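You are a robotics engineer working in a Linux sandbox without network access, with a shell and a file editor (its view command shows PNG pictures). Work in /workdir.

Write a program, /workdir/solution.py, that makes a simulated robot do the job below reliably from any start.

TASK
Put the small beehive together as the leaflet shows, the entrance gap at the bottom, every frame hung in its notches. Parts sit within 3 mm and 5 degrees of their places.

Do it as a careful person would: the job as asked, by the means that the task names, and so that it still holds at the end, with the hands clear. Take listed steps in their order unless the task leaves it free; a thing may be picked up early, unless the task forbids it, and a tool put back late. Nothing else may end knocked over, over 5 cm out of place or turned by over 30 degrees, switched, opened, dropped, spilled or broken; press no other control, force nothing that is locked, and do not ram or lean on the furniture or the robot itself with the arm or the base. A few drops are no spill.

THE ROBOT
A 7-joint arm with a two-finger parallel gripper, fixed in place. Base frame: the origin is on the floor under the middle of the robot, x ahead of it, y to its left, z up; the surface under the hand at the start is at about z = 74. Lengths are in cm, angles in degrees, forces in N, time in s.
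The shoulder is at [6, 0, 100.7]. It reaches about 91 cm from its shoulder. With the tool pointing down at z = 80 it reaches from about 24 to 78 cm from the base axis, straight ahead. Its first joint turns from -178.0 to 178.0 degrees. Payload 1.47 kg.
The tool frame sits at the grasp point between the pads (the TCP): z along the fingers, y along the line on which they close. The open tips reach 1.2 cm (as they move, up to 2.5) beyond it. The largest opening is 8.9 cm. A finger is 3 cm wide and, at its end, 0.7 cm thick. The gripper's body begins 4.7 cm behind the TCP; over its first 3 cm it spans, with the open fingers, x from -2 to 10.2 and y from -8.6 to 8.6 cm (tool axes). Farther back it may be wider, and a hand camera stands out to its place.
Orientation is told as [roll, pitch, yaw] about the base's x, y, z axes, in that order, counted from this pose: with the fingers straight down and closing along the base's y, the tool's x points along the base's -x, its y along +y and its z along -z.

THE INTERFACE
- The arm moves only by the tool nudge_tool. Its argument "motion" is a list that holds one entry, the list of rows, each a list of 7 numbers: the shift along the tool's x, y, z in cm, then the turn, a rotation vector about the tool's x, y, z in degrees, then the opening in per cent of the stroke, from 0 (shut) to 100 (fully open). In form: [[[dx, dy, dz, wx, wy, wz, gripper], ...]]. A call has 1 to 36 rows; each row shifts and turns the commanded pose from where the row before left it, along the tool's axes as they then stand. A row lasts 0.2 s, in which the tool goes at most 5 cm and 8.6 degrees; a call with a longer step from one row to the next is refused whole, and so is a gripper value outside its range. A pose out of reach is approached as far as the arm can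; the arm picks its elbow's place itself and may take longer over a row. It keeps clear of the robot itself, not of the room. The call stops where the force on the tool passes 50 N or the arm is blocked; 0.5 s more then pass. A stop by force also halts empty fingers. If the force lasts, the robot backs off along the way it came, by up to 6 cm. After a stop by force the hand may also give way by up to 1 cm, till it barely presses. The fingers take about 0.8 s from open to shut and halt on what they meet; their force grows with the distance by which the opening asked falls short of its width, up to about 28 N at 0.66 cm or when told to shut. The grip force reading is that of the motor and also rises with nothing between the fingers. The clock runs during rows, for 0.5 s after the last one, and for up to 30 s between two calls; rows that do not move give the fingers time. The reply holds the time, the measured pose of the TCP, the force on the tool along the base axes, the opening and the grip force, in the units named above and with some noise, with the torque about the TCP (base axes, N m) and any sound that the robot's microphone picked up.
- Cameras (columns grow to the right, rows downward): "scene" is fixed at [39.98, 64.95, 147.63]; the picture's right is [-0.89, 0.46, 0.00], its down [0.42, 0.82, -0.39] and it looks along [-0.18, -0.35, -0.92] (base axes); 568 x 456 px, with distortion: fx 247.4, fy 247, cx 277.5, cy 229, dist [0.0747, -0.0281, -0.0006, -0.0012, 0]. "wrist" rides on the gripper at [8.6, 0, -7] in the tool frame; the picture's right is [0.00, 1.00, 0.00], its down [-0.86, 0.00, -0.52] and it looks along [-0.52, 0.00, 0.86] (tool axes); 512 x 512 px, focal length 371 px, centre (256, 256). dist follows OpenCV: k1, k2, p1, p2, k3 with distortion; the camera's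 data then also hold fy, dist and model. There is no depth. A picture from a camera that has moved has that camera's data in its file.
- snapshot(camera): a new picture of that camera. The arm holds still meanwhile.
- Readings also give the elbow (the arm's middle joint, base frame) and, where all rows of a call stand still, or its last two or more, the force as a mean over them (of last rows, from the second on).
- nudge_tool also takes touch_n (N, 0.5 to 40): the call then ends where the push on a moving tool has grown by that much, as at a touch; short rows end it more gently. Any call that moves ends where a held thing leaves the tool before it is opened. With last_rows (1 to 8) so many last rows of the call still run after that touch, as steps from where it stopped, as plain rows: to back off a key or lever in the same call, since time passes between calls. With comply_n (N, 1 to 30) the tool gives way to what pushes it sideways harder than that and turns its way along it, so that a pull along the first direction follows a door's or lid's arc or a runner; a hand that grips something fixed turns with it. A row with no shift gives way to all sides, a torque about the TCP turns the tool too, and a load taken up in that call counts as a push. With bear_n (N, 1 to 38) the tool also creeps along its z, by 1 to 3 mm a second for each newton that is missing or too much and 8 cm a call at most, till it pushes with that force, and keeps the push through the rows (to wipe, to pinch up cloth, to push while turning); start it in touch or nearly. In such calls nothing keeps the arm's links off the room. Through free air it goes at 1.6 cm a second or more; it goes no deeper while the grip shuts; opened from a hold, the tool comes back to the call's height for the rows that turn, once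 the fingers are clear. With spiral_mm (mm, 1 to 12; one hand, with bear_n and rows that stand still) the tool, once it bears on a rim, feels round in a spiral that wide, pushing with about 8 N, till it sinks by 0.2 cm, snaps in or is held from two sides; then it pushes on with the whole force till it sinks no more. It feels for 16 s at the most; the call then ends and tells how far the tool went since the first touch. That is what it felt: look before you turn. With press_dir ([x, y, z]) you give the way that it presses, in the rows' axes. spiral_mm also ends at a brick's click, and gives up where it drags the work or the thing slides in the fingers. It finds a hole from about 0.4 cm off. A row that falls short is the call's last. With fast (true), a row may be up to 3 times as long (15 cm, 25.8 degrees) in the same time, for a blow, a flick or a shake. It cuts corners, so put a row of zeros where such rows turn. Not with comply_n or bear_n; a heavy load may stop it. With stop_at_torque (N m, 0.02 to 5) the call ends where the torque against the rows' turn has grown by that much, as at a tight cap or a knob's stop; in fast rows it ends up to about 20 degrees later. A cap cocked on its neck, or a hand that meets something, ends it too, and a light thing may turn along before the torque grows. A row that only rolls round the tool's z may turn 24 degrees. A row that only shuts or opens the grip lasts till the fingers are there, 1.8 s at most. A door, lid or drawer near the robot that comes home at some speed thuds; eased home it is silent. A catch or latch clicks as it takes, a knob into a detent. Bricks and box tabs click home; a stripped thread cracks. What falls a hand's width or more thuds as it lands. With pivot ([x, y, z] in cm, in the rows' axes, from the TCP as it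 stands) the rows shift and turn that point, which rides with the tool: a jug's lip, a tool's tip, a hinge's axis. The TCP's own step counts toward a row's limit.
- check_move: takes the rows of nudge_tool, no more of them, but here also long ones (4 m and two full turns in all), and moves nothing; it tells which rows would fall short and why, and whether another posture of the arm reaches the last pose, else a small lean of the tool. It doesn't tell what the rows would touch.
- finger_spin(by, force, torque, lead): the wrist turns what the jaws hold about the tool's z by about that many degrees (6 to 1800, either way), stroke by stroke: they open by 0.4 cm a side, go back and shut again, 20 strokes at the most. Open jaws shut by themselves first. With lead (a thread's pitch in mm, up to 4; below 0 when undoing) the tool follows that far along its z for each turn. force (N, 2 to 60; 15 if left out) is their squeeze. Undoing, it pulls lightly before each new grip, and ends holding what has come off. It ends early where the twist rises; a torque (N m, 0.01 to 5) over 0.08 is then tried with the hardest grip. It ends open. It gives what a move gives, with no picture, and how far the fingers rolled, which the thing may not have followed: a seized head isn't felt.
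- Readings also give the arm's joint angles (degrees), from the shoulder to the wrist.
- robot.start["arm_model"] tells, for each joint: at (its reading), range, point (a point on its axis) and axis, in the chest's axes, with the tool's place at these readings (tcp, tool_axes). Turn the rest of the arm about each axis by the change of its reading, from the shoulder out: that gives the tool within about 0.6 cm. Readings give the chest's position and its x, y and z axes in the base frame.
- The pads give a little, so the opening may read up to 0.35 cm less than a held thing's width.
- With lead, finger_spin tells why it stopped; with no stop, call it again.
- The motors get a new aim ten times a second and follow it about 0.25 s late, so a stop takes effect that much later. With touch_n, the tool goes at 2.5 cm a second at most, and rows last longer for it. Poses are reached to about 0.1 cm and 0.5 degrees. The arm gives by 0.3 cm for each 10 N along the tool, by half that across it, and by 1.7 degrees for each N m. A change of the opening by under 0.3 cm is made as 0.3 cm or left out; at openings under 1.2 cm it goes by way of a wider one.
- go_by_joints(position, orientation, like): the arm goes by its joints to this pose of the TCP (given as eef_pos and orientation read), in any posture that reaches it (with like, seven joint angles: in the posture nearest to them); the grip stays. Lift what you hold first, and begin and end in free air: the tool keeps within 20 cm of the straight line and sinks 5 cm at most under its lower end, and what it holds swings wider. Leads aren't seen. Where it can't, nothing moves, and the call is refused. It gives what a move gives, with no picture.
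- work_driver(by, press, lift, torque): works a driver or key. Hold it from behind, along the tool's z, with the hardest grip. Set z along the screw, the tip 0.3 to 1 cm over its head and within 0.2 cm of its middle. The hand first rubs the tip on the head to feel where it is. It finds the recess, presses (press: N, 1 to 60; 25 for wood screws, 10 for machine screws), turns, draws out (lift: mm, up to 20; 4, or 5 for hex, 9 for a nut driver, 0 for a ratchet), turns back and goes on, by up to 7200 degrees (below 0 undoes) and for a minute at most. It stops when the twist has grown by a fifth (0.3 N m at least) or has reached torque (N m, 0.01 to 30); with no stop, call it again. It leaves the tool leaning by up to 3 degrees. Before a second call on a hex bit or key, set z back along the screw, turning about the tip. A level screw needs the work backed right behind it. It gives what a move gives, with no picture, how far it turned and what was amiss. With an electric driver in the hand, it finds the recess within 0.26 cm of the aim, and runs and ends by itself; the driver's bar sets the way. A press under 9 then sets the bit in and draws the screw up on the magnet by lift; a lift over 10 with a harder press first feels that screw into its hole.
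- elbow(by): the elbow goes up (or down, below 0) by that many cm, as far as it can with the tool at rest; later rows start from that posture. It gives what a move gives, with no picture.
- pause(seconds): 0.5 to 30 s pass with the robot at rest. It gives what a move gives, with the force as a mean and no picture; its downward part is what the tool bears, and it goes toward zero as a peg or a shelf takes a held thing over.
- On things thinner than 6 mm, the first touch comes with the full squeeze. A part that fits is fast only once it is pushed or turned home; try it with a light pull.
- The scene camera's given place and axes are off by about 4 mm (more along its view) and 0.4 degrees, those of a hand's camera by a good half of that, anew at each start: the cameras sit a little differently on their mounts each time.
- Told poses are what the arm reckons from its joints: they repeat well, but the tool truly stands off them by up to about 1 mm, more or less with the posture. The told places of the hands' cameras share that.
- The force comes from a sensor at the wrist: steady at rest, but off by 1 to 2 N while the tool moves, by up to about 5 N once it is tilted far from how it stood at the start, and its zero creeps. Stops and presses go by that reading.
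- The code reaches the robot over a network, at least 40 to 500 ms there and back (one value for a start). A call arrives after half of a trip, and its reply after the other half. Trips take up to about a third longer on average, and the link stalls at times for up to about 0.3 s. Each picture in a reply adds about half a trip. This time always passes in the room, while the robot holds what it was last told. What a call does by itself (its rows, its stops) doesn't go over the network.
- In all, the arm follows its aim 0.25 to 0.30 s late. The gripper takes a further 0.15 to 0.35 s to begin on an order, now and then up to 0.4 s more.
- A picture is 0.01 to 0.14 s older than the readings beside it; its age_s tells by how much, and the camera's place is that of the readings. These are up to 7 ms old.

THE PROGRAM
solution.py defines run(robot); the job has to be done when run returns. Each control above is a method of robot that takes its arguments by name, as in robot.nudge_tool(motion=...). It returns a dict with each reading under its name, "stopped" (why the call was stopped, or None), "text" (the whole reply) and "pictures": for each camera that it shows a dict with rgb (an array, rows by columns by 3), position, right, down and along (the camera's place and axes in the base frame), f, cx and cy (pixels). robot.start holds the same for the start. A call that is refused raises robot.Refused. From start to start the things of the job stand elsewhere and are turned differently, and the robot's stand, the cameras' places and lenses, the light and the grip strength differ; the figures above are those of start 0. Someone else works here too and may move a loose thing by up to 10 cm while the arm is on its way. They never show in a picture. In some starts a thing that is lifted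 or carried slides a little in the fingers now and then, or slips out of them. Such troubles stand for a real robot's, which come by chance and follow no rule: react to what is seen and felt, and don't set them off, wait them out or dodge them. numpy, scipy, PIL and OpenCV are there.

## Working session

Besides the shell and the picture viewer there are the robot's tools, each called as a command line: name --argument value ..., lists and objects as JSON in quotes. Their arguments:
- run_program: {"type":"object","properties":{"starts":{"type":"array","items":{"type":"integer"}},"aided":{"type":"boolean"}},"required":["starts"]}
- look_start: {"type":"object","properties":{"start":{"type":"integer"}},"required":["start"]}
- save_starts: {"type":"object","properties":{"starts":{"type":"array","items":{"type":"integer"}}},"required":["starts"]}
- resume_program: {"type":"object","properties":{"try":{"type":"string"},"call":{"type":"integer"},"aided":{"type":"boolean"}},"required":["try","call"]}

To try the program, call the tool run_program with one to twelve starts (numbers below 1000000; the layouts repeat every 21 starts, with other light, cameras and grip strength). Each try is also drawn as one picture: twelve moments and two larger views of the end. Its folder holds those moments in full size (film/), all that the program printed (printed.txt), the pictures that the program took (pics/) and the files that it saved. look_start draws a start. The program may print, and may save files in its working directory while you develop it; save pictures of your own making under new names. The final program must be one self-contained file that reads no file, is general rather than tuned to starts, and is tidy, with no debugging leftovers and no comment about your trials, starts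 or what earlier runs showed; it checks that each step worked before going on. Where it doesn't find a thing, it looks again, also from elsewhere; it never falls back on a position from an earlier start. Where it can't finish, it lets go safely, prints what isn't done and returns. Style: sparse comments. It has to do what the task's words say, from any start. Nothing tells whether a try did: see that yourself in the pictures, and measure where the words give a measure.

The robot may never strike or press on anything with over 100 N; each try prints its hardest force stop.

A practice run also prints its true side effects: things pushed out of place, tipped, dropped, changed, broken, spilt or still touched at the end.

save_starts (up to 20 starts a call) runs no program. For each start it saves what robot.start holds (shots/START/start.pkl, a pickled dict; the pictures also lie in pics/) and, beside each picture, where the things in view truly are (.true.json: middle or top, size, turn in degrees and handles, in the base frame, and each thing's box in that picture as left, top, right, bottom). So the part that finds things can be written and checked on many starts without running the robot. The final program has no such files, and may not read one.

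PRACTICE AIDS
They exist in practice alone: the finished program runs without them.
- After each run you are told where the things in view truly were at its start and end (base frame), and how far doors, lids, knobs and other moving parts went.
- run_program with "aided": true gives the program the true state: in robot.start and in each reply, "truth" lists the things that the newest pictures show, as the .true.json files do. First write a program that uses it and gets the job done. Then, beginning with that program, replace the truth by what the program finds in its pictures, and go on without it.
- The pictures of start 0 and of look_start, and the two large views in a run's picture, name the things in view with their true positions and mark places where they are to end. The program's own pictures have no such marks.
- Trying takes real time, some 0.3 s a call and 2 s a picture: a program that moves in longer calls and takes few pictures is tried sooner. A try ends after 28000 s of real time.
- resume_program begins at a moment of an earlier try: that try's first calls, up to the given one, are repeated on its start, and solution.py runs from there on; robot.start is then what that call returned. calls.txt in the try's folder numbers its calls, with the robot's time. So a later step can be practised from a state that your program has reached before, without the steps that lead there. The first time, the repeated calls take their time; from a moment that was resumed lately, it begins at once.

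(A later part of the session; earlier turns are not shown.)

View /workdir/v/a.png

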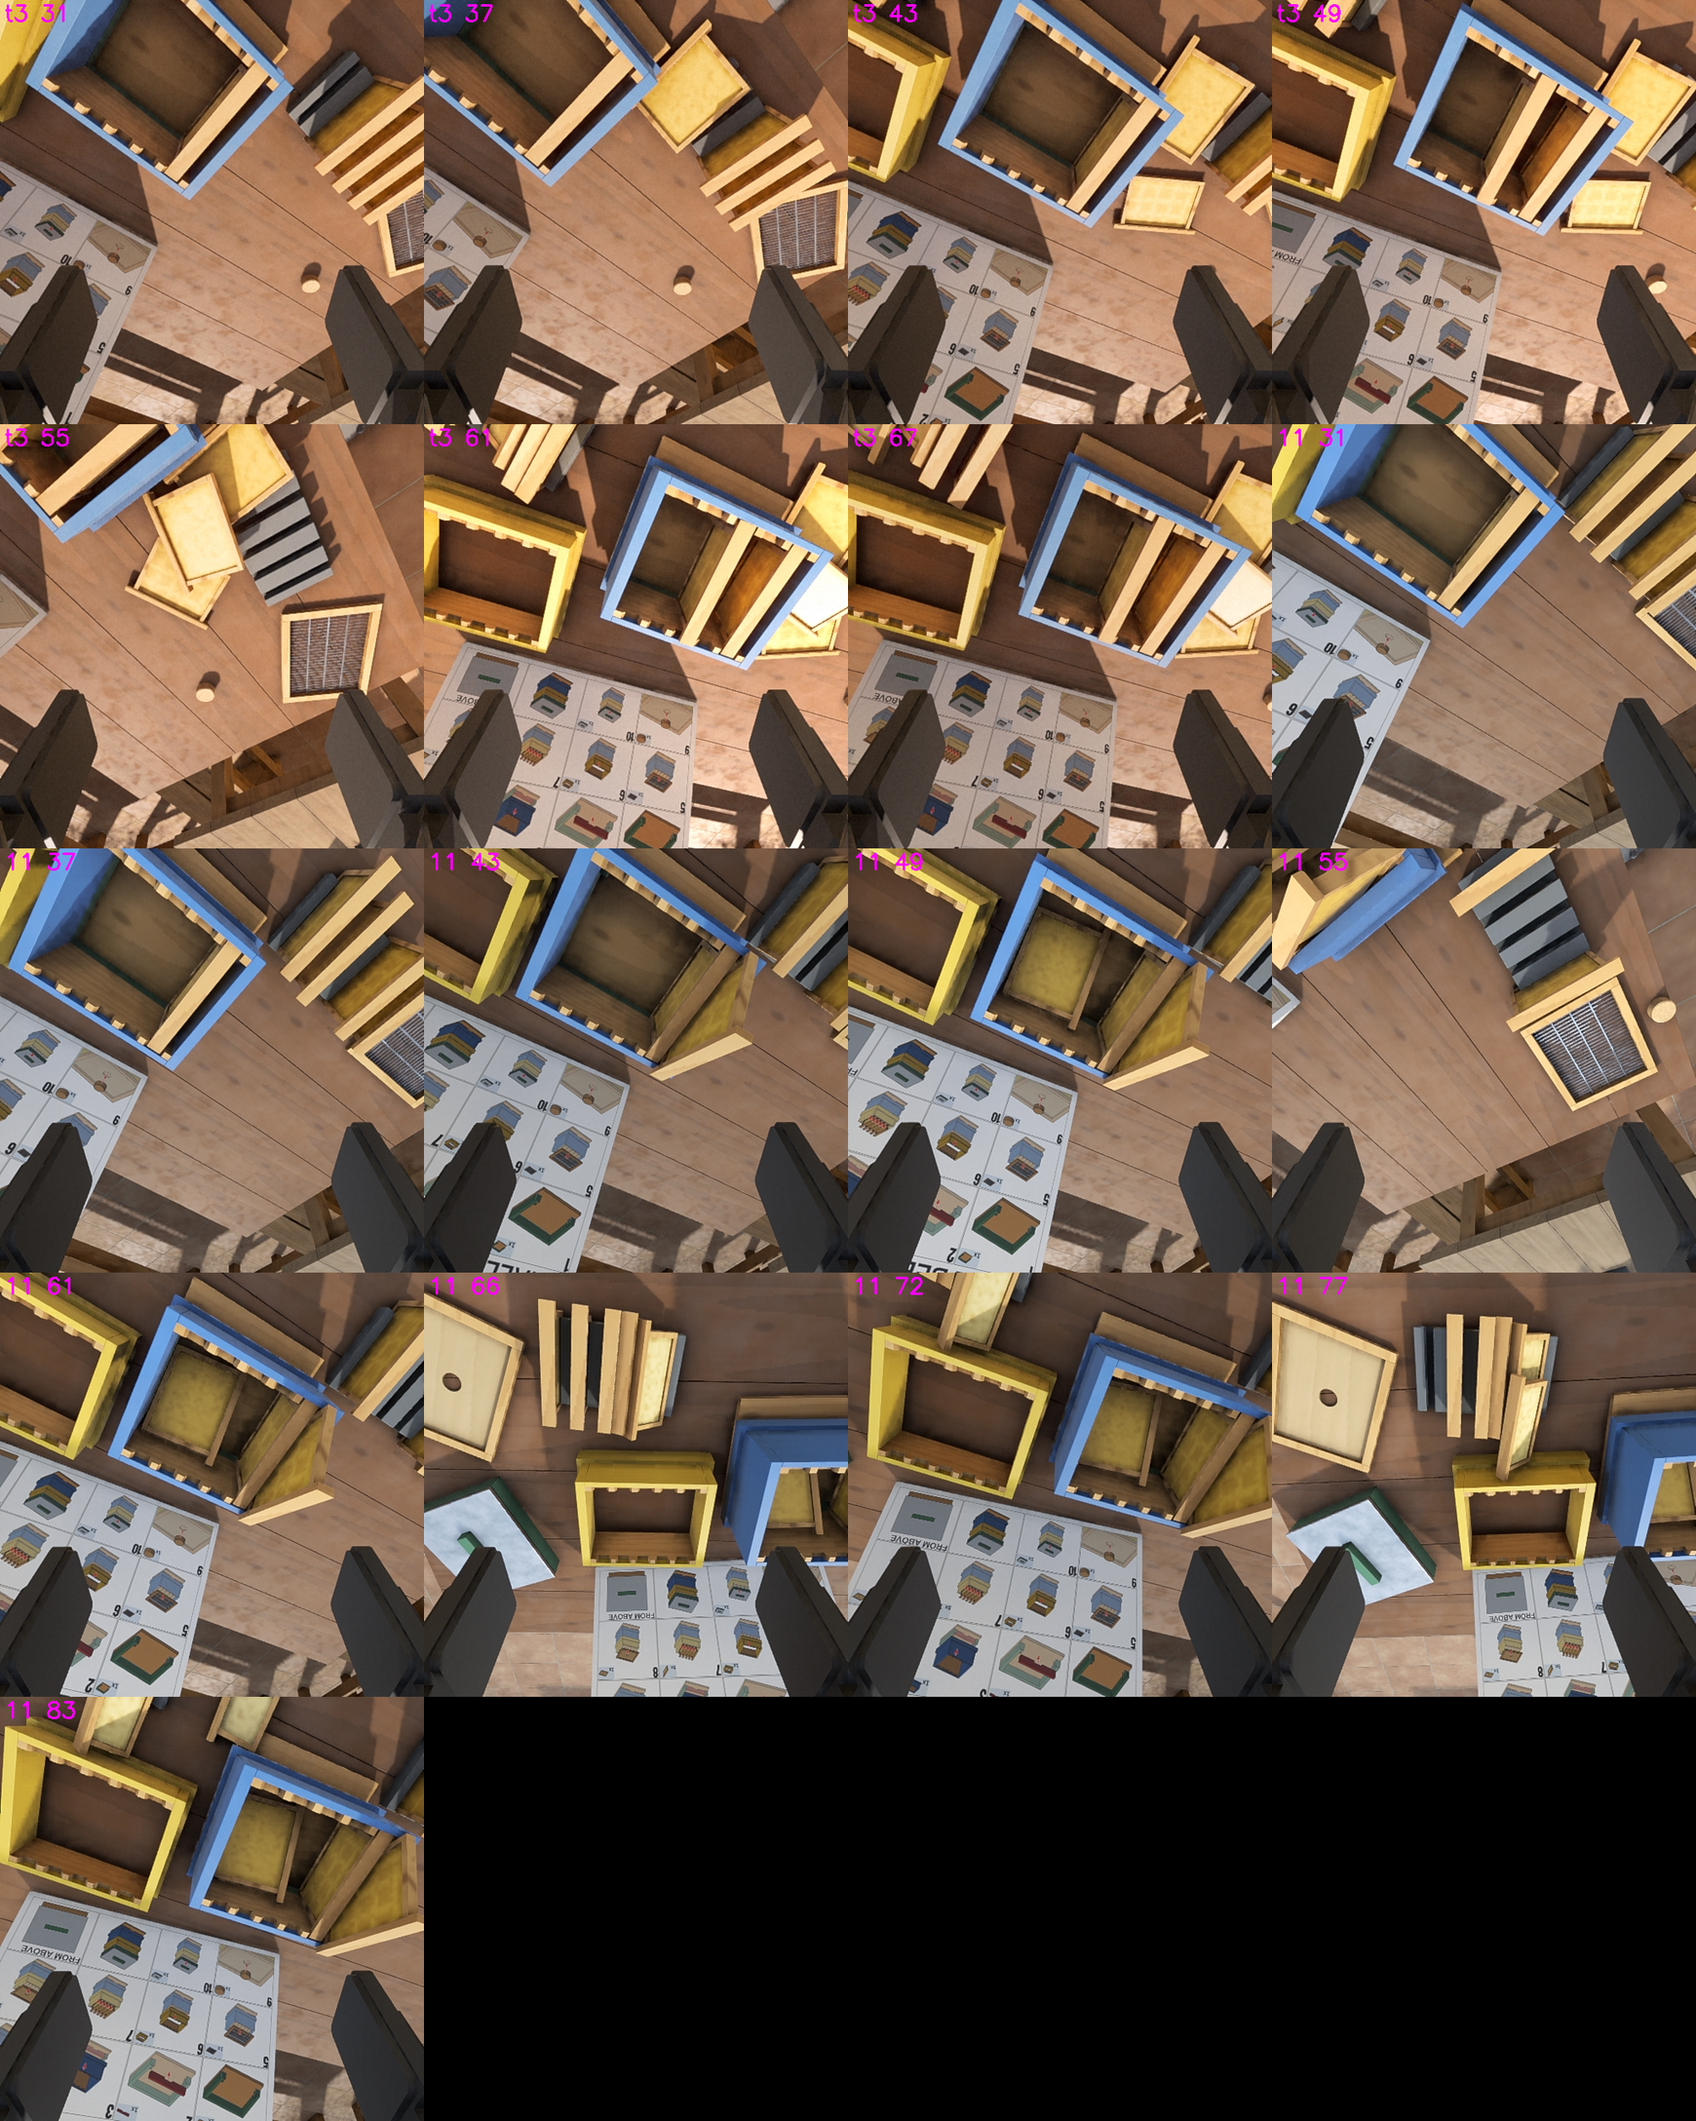

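```bash
cd /workdir; wc -l src/*; cat mkdev.sh build.sh
```

```text
   68 src/10_geom.py
  107 src/20_shapes.py
  248 src/30_fit.py
  124 src/40_find.py
  161 src/50_arm.py
  216 src/60_plan.py
  583 src/70_job.py
   12 src/90_run.py
 1519 total
#!/bin/bash
# mkdev.sh [X.py] : dev build with the recorder
cd /workdir; ./build.sh; if [ -n "$1" ]; then cat core.py "$@" dev/rec.py > solution.py; else cat full.py dev/rec.py > solution.py; fi
#!/bin/bash
cd /workdir; cat src/[1-8]*.py > core.py; cat src/[1-9]*.py > full.py
```

```bash
cd /workdir; cat src/10_geom.py src/20_shapes.py src/30_fit.py
```

```text
"""Assembles the small beehive. Lengths are in cm, angles in degrees, poses are 4x4 matrices."""
import collections
import contextlib
import functools
import itertools
from dataclasses import dataclass

import cv2
import numpy as np
from scipy.spatial.transform import Rotation

TABLE = 74.0
UP = np.array([0.0, 0.0, 1.0])


# ---------------------------------------------------------------- poses

def pose(p=(0, 0, 0), rot=None):
    T = np.eye(4)
    T[:3, 3] = p
    if rot is not None:
        T[:3, :3] = rot
    return T


def turn(vector):
    return Rotation.from_rotvec(vector, degrees=True).as_matrix()


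def flat(x=0.0, y=0.0, z=0.0, yaw=0.0):
    return pose((x, y, z), turn(UP * yaw))


def levelled(T, z):
    return flat(*T[:2, 3], z, yaw_of(T))


def inv(T):
    return pose(-T[:3, :3].T @ T[:3, 3], T[:3, :3].T)


def apply(T, points):
    return np.asarray(points, float) @ T[:3, :3].T + T[:3, 3]


def step_of(twist):
    return pose(twist[:3], turn(twist[3:]))


def twist_of(T):
    return np.r_[T[:3, 3], Rotation.from_matrix(T[:3, :3]).as_rotvec(degrees=True)]


def yaw_of(T):
    return np.degrees(np.arctan2(-T[0, 1], T[1, 1]))


def tilt_of(T):
    return np.degrees(np.arccos(np.clip(T[2, 2], -1, 1)))


def wrap(angle, period=360.0):
    return (angle + period / 2) % period - period / 2


def norm(v):
    return np.linalg.norm(v, axis=-1)

# ---------------------------------------------------------------- the things, as unions of painted solids

NONE, WOOD, GREEN, RED, BLUE, YELLOW, WHITE, MESH, OTHER, HAND = range(10)


class Shape:
    """Boxes are (x0, x1, y0, y1, z0, z1, paint), discs round the z axis (radius, z0, z1, paint)."""

    def __init__(self, boxes=(), discs=(), spacing=0.3, least=0):
        table = np.array([*boxes, *((-r, r, -r, r, *rest) for r, *rest in discs)], float)
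        self.lo, self.hi, self.paint = table[:, 0:6:2], table[:, 1:6:2], table[:, 6].astype(int)
        self.round = np.arange(len(table)) >= len(boxes)
        self.low, self.high = self.lo.min(0), self.hi.max(0)
        keys = {}
        self.face = np.array([[keys.setdefault((k, round(row[k], 2), row[6]), len(keys)) for k in range(6)]
                              for row in table])
        edges = [(np.zeros((0, 3)),) * 2]
        for k in np.flatnonzero(~self.round & (self.paint < MESH)):
            edges += self._straight(k, spacing, least)
        for r, bottom, top, _ in discs:
            angles = np.linspace(0, 2 * np.pi, int(12 * r / spacing), endpoint=False)
            out = np.column_stack([np.cos(angles), np.sin(angles), 0 * angles])
            edges += [(r * out + z * UP, np.cross(UP, out)) for z in (bottom, top)]
        self.points, self.tangents = (np.vstack(part) for part in zip(*edges))

    def paint_at(self, points):
        inside = ((points[:, None] > self.lo) & (points[:, None] < self.hi)).all(2)
        inside &= ~self.round | (norm(points[:, None, :2]) < self.hi[:, 0])
        return np.where(inside.any(1), self.paint[inside.argmax(1)], NONE)

    def _straight(self, index, spacing, least):
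        lo, hi, paint, eye = self.lo[index], self.hi[index], self.paint[index], np.eye(3)
        for k, s, t in itertools.product(range(3), (-1, 1), (-1, 1)):
            a, b = s * eye[(k + 1) % 3], t * eye[(k + 2) % 3]
            count = max(int((hi[k] - lo[k] - 0.1) / spacing), least * (k < 2))
            along = (np.arange(count) - (count - 1) / 2) * min(spacing, (hi[k] - lo[k]) / (count + 1))
            p = (lo + hi) / 2 + (a + b) * (hi - lo) / 2 + along[:, None] * eye[k]
            left, right, corner = (self.paint_at(p + 0.02 * d) for d in (a - b, b - a, a + b))
            convex = (left == NONE) & (right == NONE)
            seam = ((left == NONE) & (right > paint)) | ((right == NONE) & (left > paint))
            keep = (convex | seam) & (corner == NONE)
            yield p[keep], np.tile(eye[k], (keep.sum(), 1))


def mirrored(x0, x1, y0, y1, z0, z1, paint):
    xs, ys = {(x0, x1), (-x1, -x0)}, {(y0, y1), (-y1, -y0)}
    return [(*x, *y, z0, z1, paint) for x in sorted(xs) for y in sorted(ys)]


def ring(x, y, wall_x, wall_y, z0, z1, paint):
    return (mirrored(x - wall_x, x, -y, y, z0, z1, paint)
            + mirrored(wall_x - x, x - wall_x, y - wall_y, y, z0, z1, paint))


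def hive_floor():
    boxes = [(-9.2, 9.2, -10.5, 7.5, 0, 1.2, WOOD), (-8, 8, 6.3, 7.5, 1.2, 4, GREEN)]
    boxes += mirrored(8, 9.2, -7.5, 7.5, 1.2, 4, GREEN)
    for x in ((-8, -7.2), (7.2, 8)):
        boxes += [(*x, -7.5, -7.1, 1.2, 4, GREEN), (*x, -5.67, -5.2, 1.2, 4, GREEN)]
    return Shape(boxes)


def hive_box(skirt, top, paint):
    boxes = ring(9.2, 7.5, 1.2, 0.7, skirt, top, paint)
    boxes += ring(9.85, 8.15, 0.47, 0.47, 0, skirt, paint) + ring(9.85, 8.15, 0.65, 0.65, skirt, skirt + 1.2, paint)
    boxes += mirrored(-8, 8, 6.1, 6.8, skirt, top - 0.93, WOOD)
    for x0, x1 in ((0.9, 2.1), (3.9, 5.1), (6.9, 8)):
        boxes += mirrored(x0, x1, 6.1, 6.8, top - 0.93, top - 0.1, WOOD)
    return Shape(boxes)


def comb_frame(top):
    return Shape([(-0.8, 0.8, -6.75, 6.75, top - 0.7, top, WOOD), (-0.5, 0.5, -5.1, 5.1, 0, top - 0.7, OTHER)]
                 + mirrored(-0.5, 0.5, 5.1, 5.7, 0, top - 0.7, WOOD), least=12)


SHAPES = {
    'floor': hive_floor(),
    'entrance block': Shape([(-7.9, 7.9, -0.6, 0.6, 0.8, 2.7, RED)] + mirrored(1.8, 7.9, -0.6, 0.6, 0, 0.8, RED),
                            least=10),
    'brood box': hive_box(1.2, 11.2, BLUE),
    'honey box': hive_box(2.0, 8.5, YELLOW),
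    'deep frame': comb_frame(9.2),
    'shallow frame': comb_frame(5.7),
    'excluder': Shape(ring(9.2, 7.5, 1.2, 1.2, 0, 1.1, WOOD) + [(-8, 8, -6.3, 6.3, 0, 0.3, MESH)]),
    'crown board': Shape(ring(9.2, 7.5, 1.2, 1.2, 0, 1.1, WOOD) + [(-8, 8, -6.3, 6.3, 0, 0.4, WOOD)],
                         [(1.2, 0, 0.41, OTHER)]),
    'bung': Shape(discs=[(1.65, 0.4, 1.87, WOOD), (1.1, 0, 0.4, WOOD)], spacing=0.2),
    'roof': Shape(ring(9.85, 8.15, 0.47, 0.47, 0, 3.9, GREEN)
                  + [(-9.85, 9.85, -8.15, 8.15, 3.9, 4.2, WHITE), (-4.5, 4.5, -0.8, 0.8, 4.2, 6.0, GREEN)]),
    'leaflet': Shape([(-21, 21, 0, 30, -0.3, 0, WHITE)], spacing=0.6),
    'rack': Shape([(-2.7, 2.7, -5.2, 5.2, 0, 2.4, OTHER)]),
}


def tip_reach(width):
    return np.sqrt(5.5 ** 2 - (width / 2 - 0.9) ** 2) - 3.0


def finger_boxes(width):
    """The fingers with their links, in the tool frame, at this opening."""
    half, tip = width / 2, tip_reach(width)
    steps = ((1.65, 0.7, 0, 0.72), (1.65, 1.35, 0.72, 3.5), (1.9, 2.1, 3.5, 4.6), (1.9, 3.4, 4.6, 7.3))
    return [box for x, thick, near, far in steps
            for box in mirrored(-x, x, half, half + thick, tip - far, tip - near, HAND)]


# ---------------------------------------------------------------- fitting shapes to the edges in pictures

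RESTING = (5, 5, 0.01, 0.01, 0.01, 20)


class View:
    """One picture of the hand camera, with the tool's pose and opening at the time."""

    def __init__(self, picture, tool, width, mount):
        self.rgb = picture['rgb'].astype(np.float32)
        self.f, self.centre = picture['f'], np.array([picture['cx'], picture['cy']]) - 0.5
        axes = Rotation.from_matrix(np.column_stack([picture[k] for k in ('right', 'down', 'along')]))
        self.camera = pose(picture['position'], axes.as_matrix()) @ mount
        self.tool, self.fingers = tool, Shape(finger_boxes(width))
        self.soft, self.level = cv2.GaussianBlur(self.rgb, (0, 0), 1), np.median(self.rgb.max(2))
        coarse = np.dstack(np.meshgrid(*(np.arange(0.0, n + 8, 8) for n in self.rgb.shape[1::-1])))
        hit = cast(self.camera, self.rays(coarse).reshape(-1, 3), [(self.fingers, tool)])[2]
        self.clear = (hit == NONE).reshape(coarse.shape[:2]).astype(np.float32)

    def pixels(self, in_camera):
        return self.centre + self.f * in_camera[..., :2] / np.maximum(in_camera[..., 2:], 0.1)

    def rays(self, pixels):
        return np.concatenate([(pixels - self.centre) / self.f, np.ones(pixels.shape[:-1] + (1,))], -1)

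    def inside(self, pixels, margin=3):
        return ((pixels > margin) & (pixels < np.array(self.rgb.shape[1::-1]) - 1 - margin)).all(-1)


def sample(image, pixels, mode=cv2.INTER_LINEAR):
    pixels = pixels.astype(np.float32)
    return cv2.remap(image, pixels[..., 0], pixels[..., 1], mode, borderMode=cv2.BORDER_REPLICATE)


def cast(camera, rays, bodies):
    """Depth, face number and paint of what each ray meets first; bodies are (shape, pose) pairs."""
    depth = np.full(len(rays), np.inf)
    face, paint = np.full(len(rays), -1), np.full(len(rays), NONE)
    for number, (shape, T) in enumerate(bodies):
        local = inv(T) @ camera
        eye, d = local[:3, 3], rays @ local[:3, :3].T
        d[np.abs(d) < 1e-9] = 1e-9
        a, b = (shape.low - eye) / d, (shape.high - eye) / d
        which = np.flatnonzero(np.maximum(np.minimum(a, b).max(1), 0) < np.maximum(a, b).min(1))
        d = d[which]
        a, b = (shape.lo - eye) / d[:, None], (shape.hi - eye) / d[:, None]
        entry, leave = np.minimum(a, b), np.maximum(a, b)
        for k in np.flatnonzero(shape.round):
            square = (d[:, :2] ** 2).sum(1)
            nearest = -(d[:, :2] @ eye[:2]) / square
            half = np.sqrt(np.maximum(nearest ** 2 - (eye[:2] @ eye[:2] - shape.hi[k, 0] ** 2) / square, 0))
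            entry[:, k, :2], leave[:, k, :2] = (nearest - half)[:, None], (nearest + half)[:, None]
        near = entry.max(2)
        near[(near >= leave.min(2)) | (near < 0)] = np.inf
        rows, solid = np.arange(len(d)), near.argmin(1)
        axis = entry[rows, solid].argmax(1)
        first = near[rows, solid] < depth[which]
        depth[which[first]] = near[rows, solid][first]
        face[which[first]] = (1000 * number + shape.face[solid, 2 * axis + (d[rows, axis] < 0)])[first]
        paint[which[first]] = shape.paint[solid][first]
    return depth, face, paint


def outline(view, shape, T, points):
    """These edge points in the camera's frame and as pixels, the edges' normals and their foreshortening."""
    local = inv(view.camera) @ T
    p = apply(local, shape.points[points])
    pixels = view.pixels(p)
    t = view.pixels(p + 0.01 * shape.tangents[points] @ local[:3, :3].T) - pixels
    length = np.maximum(norm(t), 1e-9)
    return p, pixels, t[:, ::-1] * [-1, 1] / length[:, None], length * p[:, 2] / (0.01 * view.f)


def clean_edges(view, shape, T, others):
    """The edge points with a plain face on both sides, and how surely each shows: less so within one paint."""
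    p, pixels, normal, stretch = outline(view, shape, T, slice(None))
    points = np.flatnonzero(view.inside(pixels, 6) & (p[:, 2] > 2) & (stretch > 0.3))
    bodies = [(shape, T), (view.fingers, view.tool), *others]
    points = points[cast(view.camera, view.rays(pixels[points]), bodies)[0] > p[points, 2] - 0.1]
    probes = pixels[points] + np.array([-3.5, -0.7, 0.7, 3.5])[:, None, None] * normal[points]
    _, face, paint = (a.reshape(4, -1) for a in cast(view.camera, view.rays(probes).reshape(-1, 3), bodies))
    good = (face[0] == face[1]) & (face[2] == face[3]) & (face[1] != face[2]) & (paint != HAND).all(0)
    return points[good], np.where(paint[1] == paint[2], 0.35, 1.0)[good]


def find_edges(view, pixels, normal, reach):
    """For each point, how far along its normal the picture's edge lies, and how much to trust that."""
    offsets = np.arange(-reach - 3, reach + 3.1, 0.5)
    across = pixels[:, None] + offsets[:, None] * normal[:, None]
    sideways = (normal[:, ::-1] * [-1, 1])[:, None]
    profile = sum(sample(view.rgb, across + k * sideways, cv2.INTER_CUBIC) for k in (-2, -1, 0, 1, 2)) / 5
    step = np.zeros(profile.shape[:2])
    step[:, 2:-2] = norm(profile[:, 4:] - profile[:, :-4])
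    contrast = step / (profile.mean(2) + 40)
    peak = np.zeros(step.shape, bool)
    peak[:, 6:-6] = ((step >= np.roll(step, 1, 1)) & (step > np.roll(step, -1, 1)))[:, 6:-6]
    merit = peak * contrast / (contrast + 0.15) * np.exp(-0.5 * (offsets / reach) ** 2)
    rows, best = np.arange(len(step)), np.clip(merit.argmax(1), 1, len(offsets) - 2)
    a, b, c = (step[rows, best + k] for k in (-1, 0, 1))
    found = offsets[best] + 0.25 * np.clip((a - c) / np.minimum(a - 2 * b + c, -1e-6), -1, 1)
    return found, peak[rows, best] * np.clip((contrast[rows, best] - 0.04) / 0.2, 0, 1)


def jacobians(view, T, body_points, p, normal):
    """Change of the offsets along the normals with a twist of the body, and with one of the camera."""
    g = np.column_stack([normal, -(normal * p[:, :2]).sum(1) / p[:, 2]]) * (view.f / p[:, 2:])
    h = g @ (inv(view.camera) @ T)[:3, :3]
    return np.hstack([h, np.radians(np.cross(body_points, h))]), -np.hstack([g, np.radians(np.cross(p, g))])


def oriented_edges(image, floor):
    """Edge directions as doubled-angle vectors, whose length saturates above the floor."""
    gx, gy = (cv2.Sobel(image, cv2.CV_32F, *order).reshape(*image.shape[:2], -1) for order in ((1, 0), (0, 1)))
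    xx, yy, xy = (gx * gx).sum(2), (gy * gy).sum(2), (gx * gy).sum(2)
    return np.dstack([xx - yy, 2 * xy]) / (xx + yy + floor ** 2)[..., None]


def ramp(value, start, end):
    return np.clip((value - start) / (end - start), 0, 1)


def likeness(view, pixels):
    """How much the picture looks like each paint at these pixels, by paint."""
    hue, vivid, value = np.moveaxis(cv2.cvtColor(sample(view.soft, pixels), cv2.COLOR_RGB2HSV), -1, 0)
    warm = ramp(hue, 80, 65)
    wood = ramp(hue, 27, 35) * warm * np.maximum(ramp(vivid, 0.15, 0.3), ramp(value, 235, 250))
    return {WOOD: wood, MESH: 1 - wood,
            YELLOW: wood * ramp(hue, 34, 42),
            GREEN: ramp(hue, 60, 85) * ramp(hue, 190, 175) * ramp(vivid, 0.05, 0.15),
            BLUE: ramp(hue, 180, 195) * ramp(hue, 250, 235) * ramp(vivid, 0.15, 0.3),
            RED: ramp(np.abs(wrap(hue - 2)), 16, 10) * ramp(vivid, 0.25, 0.4),
            WHITE: ramp(vivid, 0.3, 0.2) * ramp(value / view.level, 0.4, 0.7)}


def colour_match(views, shape, T, others):
    """The share of the shape's visible faces that has the right colour."""
    corners = apply(T, list(itertools.product(*zip(shape.low, shape.high))))
    scores = [np.zeros(0)]
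    for view in views:
        box = np.clip(view.pixels(apply(inv(view.camera), corners)), 0, view.centre * 2)
        pixels = np.stack(np.meshgrid(*np.linspace(box.min(0), box.max(0), 24).T), -1).reshape(1, -1, 2)
        _, face, paint = cast(view.camera, view.rays(pixels[0]), [(shape, T), (view.fingers, view.tool), *others])
        scores += [like[0, (face // 1000 == 0) & (paint == key)] for key, like in likeness(view, pixels).items()]
    scores = np.concatenate(scores)
    return scores.sum() / (len(scores) + 1)


def match_edges(view, shape, T, edges, reach, pivot=np.eye(4)):
    """Offsets, weights and Jacobians of these edge points; from near by, a pixel counts for less."""
    p, pixels, normal, _ = outline(view, shape, T, edges)
    offsets, weights = find_edges(view, pixels, normal, reach)
    of_body, of_camera = jacobians(view, T @ pivot, apply(inv(pivot), shape.points[edges]), p, normal)
    scale = 1 / np.hypot(1, 13 / p[:, 2:])
    return offsets * scale[:, 0], weights, of_body * scale, of_camera * scale


def robust_step(J, offsets, weights, spread, drift, reach):
    """The step that best explains the offsets, given a prior of that spread from which we stand off by drift."""
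    step, prior = np.zeros(J.shape[1]), np.asarray(spread, float) ** -2.0
    for scale in np.geomspace(reach / 2, 0.5, 8):
        w = weights / (1 + ((offsets - J @ step) / scale) ** 2) ** 2
        information = J.T @ (J * w[:, None]) + np.diag(prior)
        step = np.linalg.solve(information, J.T @ (w * offsets) - prior * drift)
    return step


@dataclass
class Fit:
    T: np.ndarray
    support: float = 0.0
    weakest: float = 0.0
    count: int = 0

    @property
    def merit(self):
        return self.support + self.weakest

    @property
    def sound(self):
        return self.support > 0.72 and self.weakest > 0.55

    @property
    def plausible(self):
        return self.support > 0.4 and self.weakest > 0.25


def fit(views, shape, start, others, spread, pivot=np.eye(4)):
    """Moves the shape onto the pictures' edges; support is the share of its edges that they then show.

    The spread tells how far it may lie off the start, along and about the axes of pivot.
    """
    T = start
    for number, reach in enumerate((6, 4, 2.5, 2.5)):
        if number in (0, 3):
            visible = [(view, *clean_edges(view, shape, T, others)) for view in views]
            visible = [entry for entry in visible if len(entry[1]) > 5]
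        if not visible:
            return Fit(start)
        parts = [match_edges(view, shape, T, edges, reach, pivot) for view, edges, _ in visible]
        offsets, weights, J, _ = (np.concatenate(part) for part in zip(*parts))
        step = robust_step(J, offsets, weights, spread, twist_of(inv(start @ pivot) @ T @ pivot), reach)
        T = T @ pivot @ step_of(step) @ inv(pivot)
    sure = np.concatenate([sure for *_, sure in visible])
    shown = sure * weights * (np.abs(offsets - J @ step) < 1.0)
    ways = np.concatenate([np.abs(shape.tangents[edges]).argmax(1) for _, edges, _ in visible])
    weakest = min((shown[ways == way].sum() + 1) / (sure[ways == way].sum() + 1) for way in (0, 1))
    return Fit(T, shown.sum() / sure.sum(), weakest, len(offsets))


def sweep(view, shape, T, others, moves):
    """Of these moves of the shape (in the base frame), the pose that lies best on the picture's edges."""
    edges, _ = clean_edges(view, shape, T, others)
    if len(edges) < 10:
        return T
    edges = edges[::len(edges) // 250 + 1]
    normal = outline(view, shape, T, edges)[2]
    doubled = np.column_stack([normal[:, 0] ** 2 - normal[:, 1] ** 2, 2 * normal[:, 0] * normal[:, 1]])
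    image = cv2.GaussianBlur(view.rgb, (0, 0), 1.5)
    field = cv2.GaussianBlur(oriented_edges(image, 0.25 * (image.mean(2) + 40)), (0, 0), 1.5)
    local = inv(view.camera) @ moves @ T
    pixels = view.pixels(shape.points[edges] @ local[:, :3, :3].transpose(0, 2, 1) + local[:, None, :3, 3])
    scores = np.maximum((sample(field, pixels) * doubled).sum(2), 0) * view.inside(pixels)
    return moves[scores.sum(1).argmax()] @ T


def mount_error(views, bodies):
    """How the camera sits off its told place, from things that stand still in all the views."""
    poses, error = [T for _, T in bodies], np.eye(4)
    told = [view.camera for view in views]
    visible = [(view, k, clean_edges(view, *bodies[k], bodies[:k] + bodies[k + 1:])[0][::2])
               for view in views for k in range(len(bodies))]
    for reach in (6, 4, 3, 2.5):
        parts = []
        for view, k, edges in visible:
            if len(edges) > 5:
                offsets, weights, of_body, of_camera = match_edges(view, bodies[k][0], poses[k], edges, reach)
                J = np.zeros((len(edges), 6 + 6 * len(bodies)))
                J[:, :6], J[:, 6 + 6 * k:12 + 6 * k] = of_camera, of_body
                parts.append((J, offsets, weights))
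        drift = np.concatenate([twist_of(error)] + [twist_of(inv(a) @ b) for (_, a), b in zip(bodies, poses)])
        step = robust_step(*map(np.concatenate, zip(*parts)), (0.3,) * 6 + RESTING * len(bodies), drift, reach)
        error = error @ step_of(step[:6])
        poses = [T @ step_of(twist) for T, twist in zip(poses, step[6:].reshape(-1, 6))]
        for view, camera in zip(views, told):
            view.camera = camera @ error
    return error, poses
```

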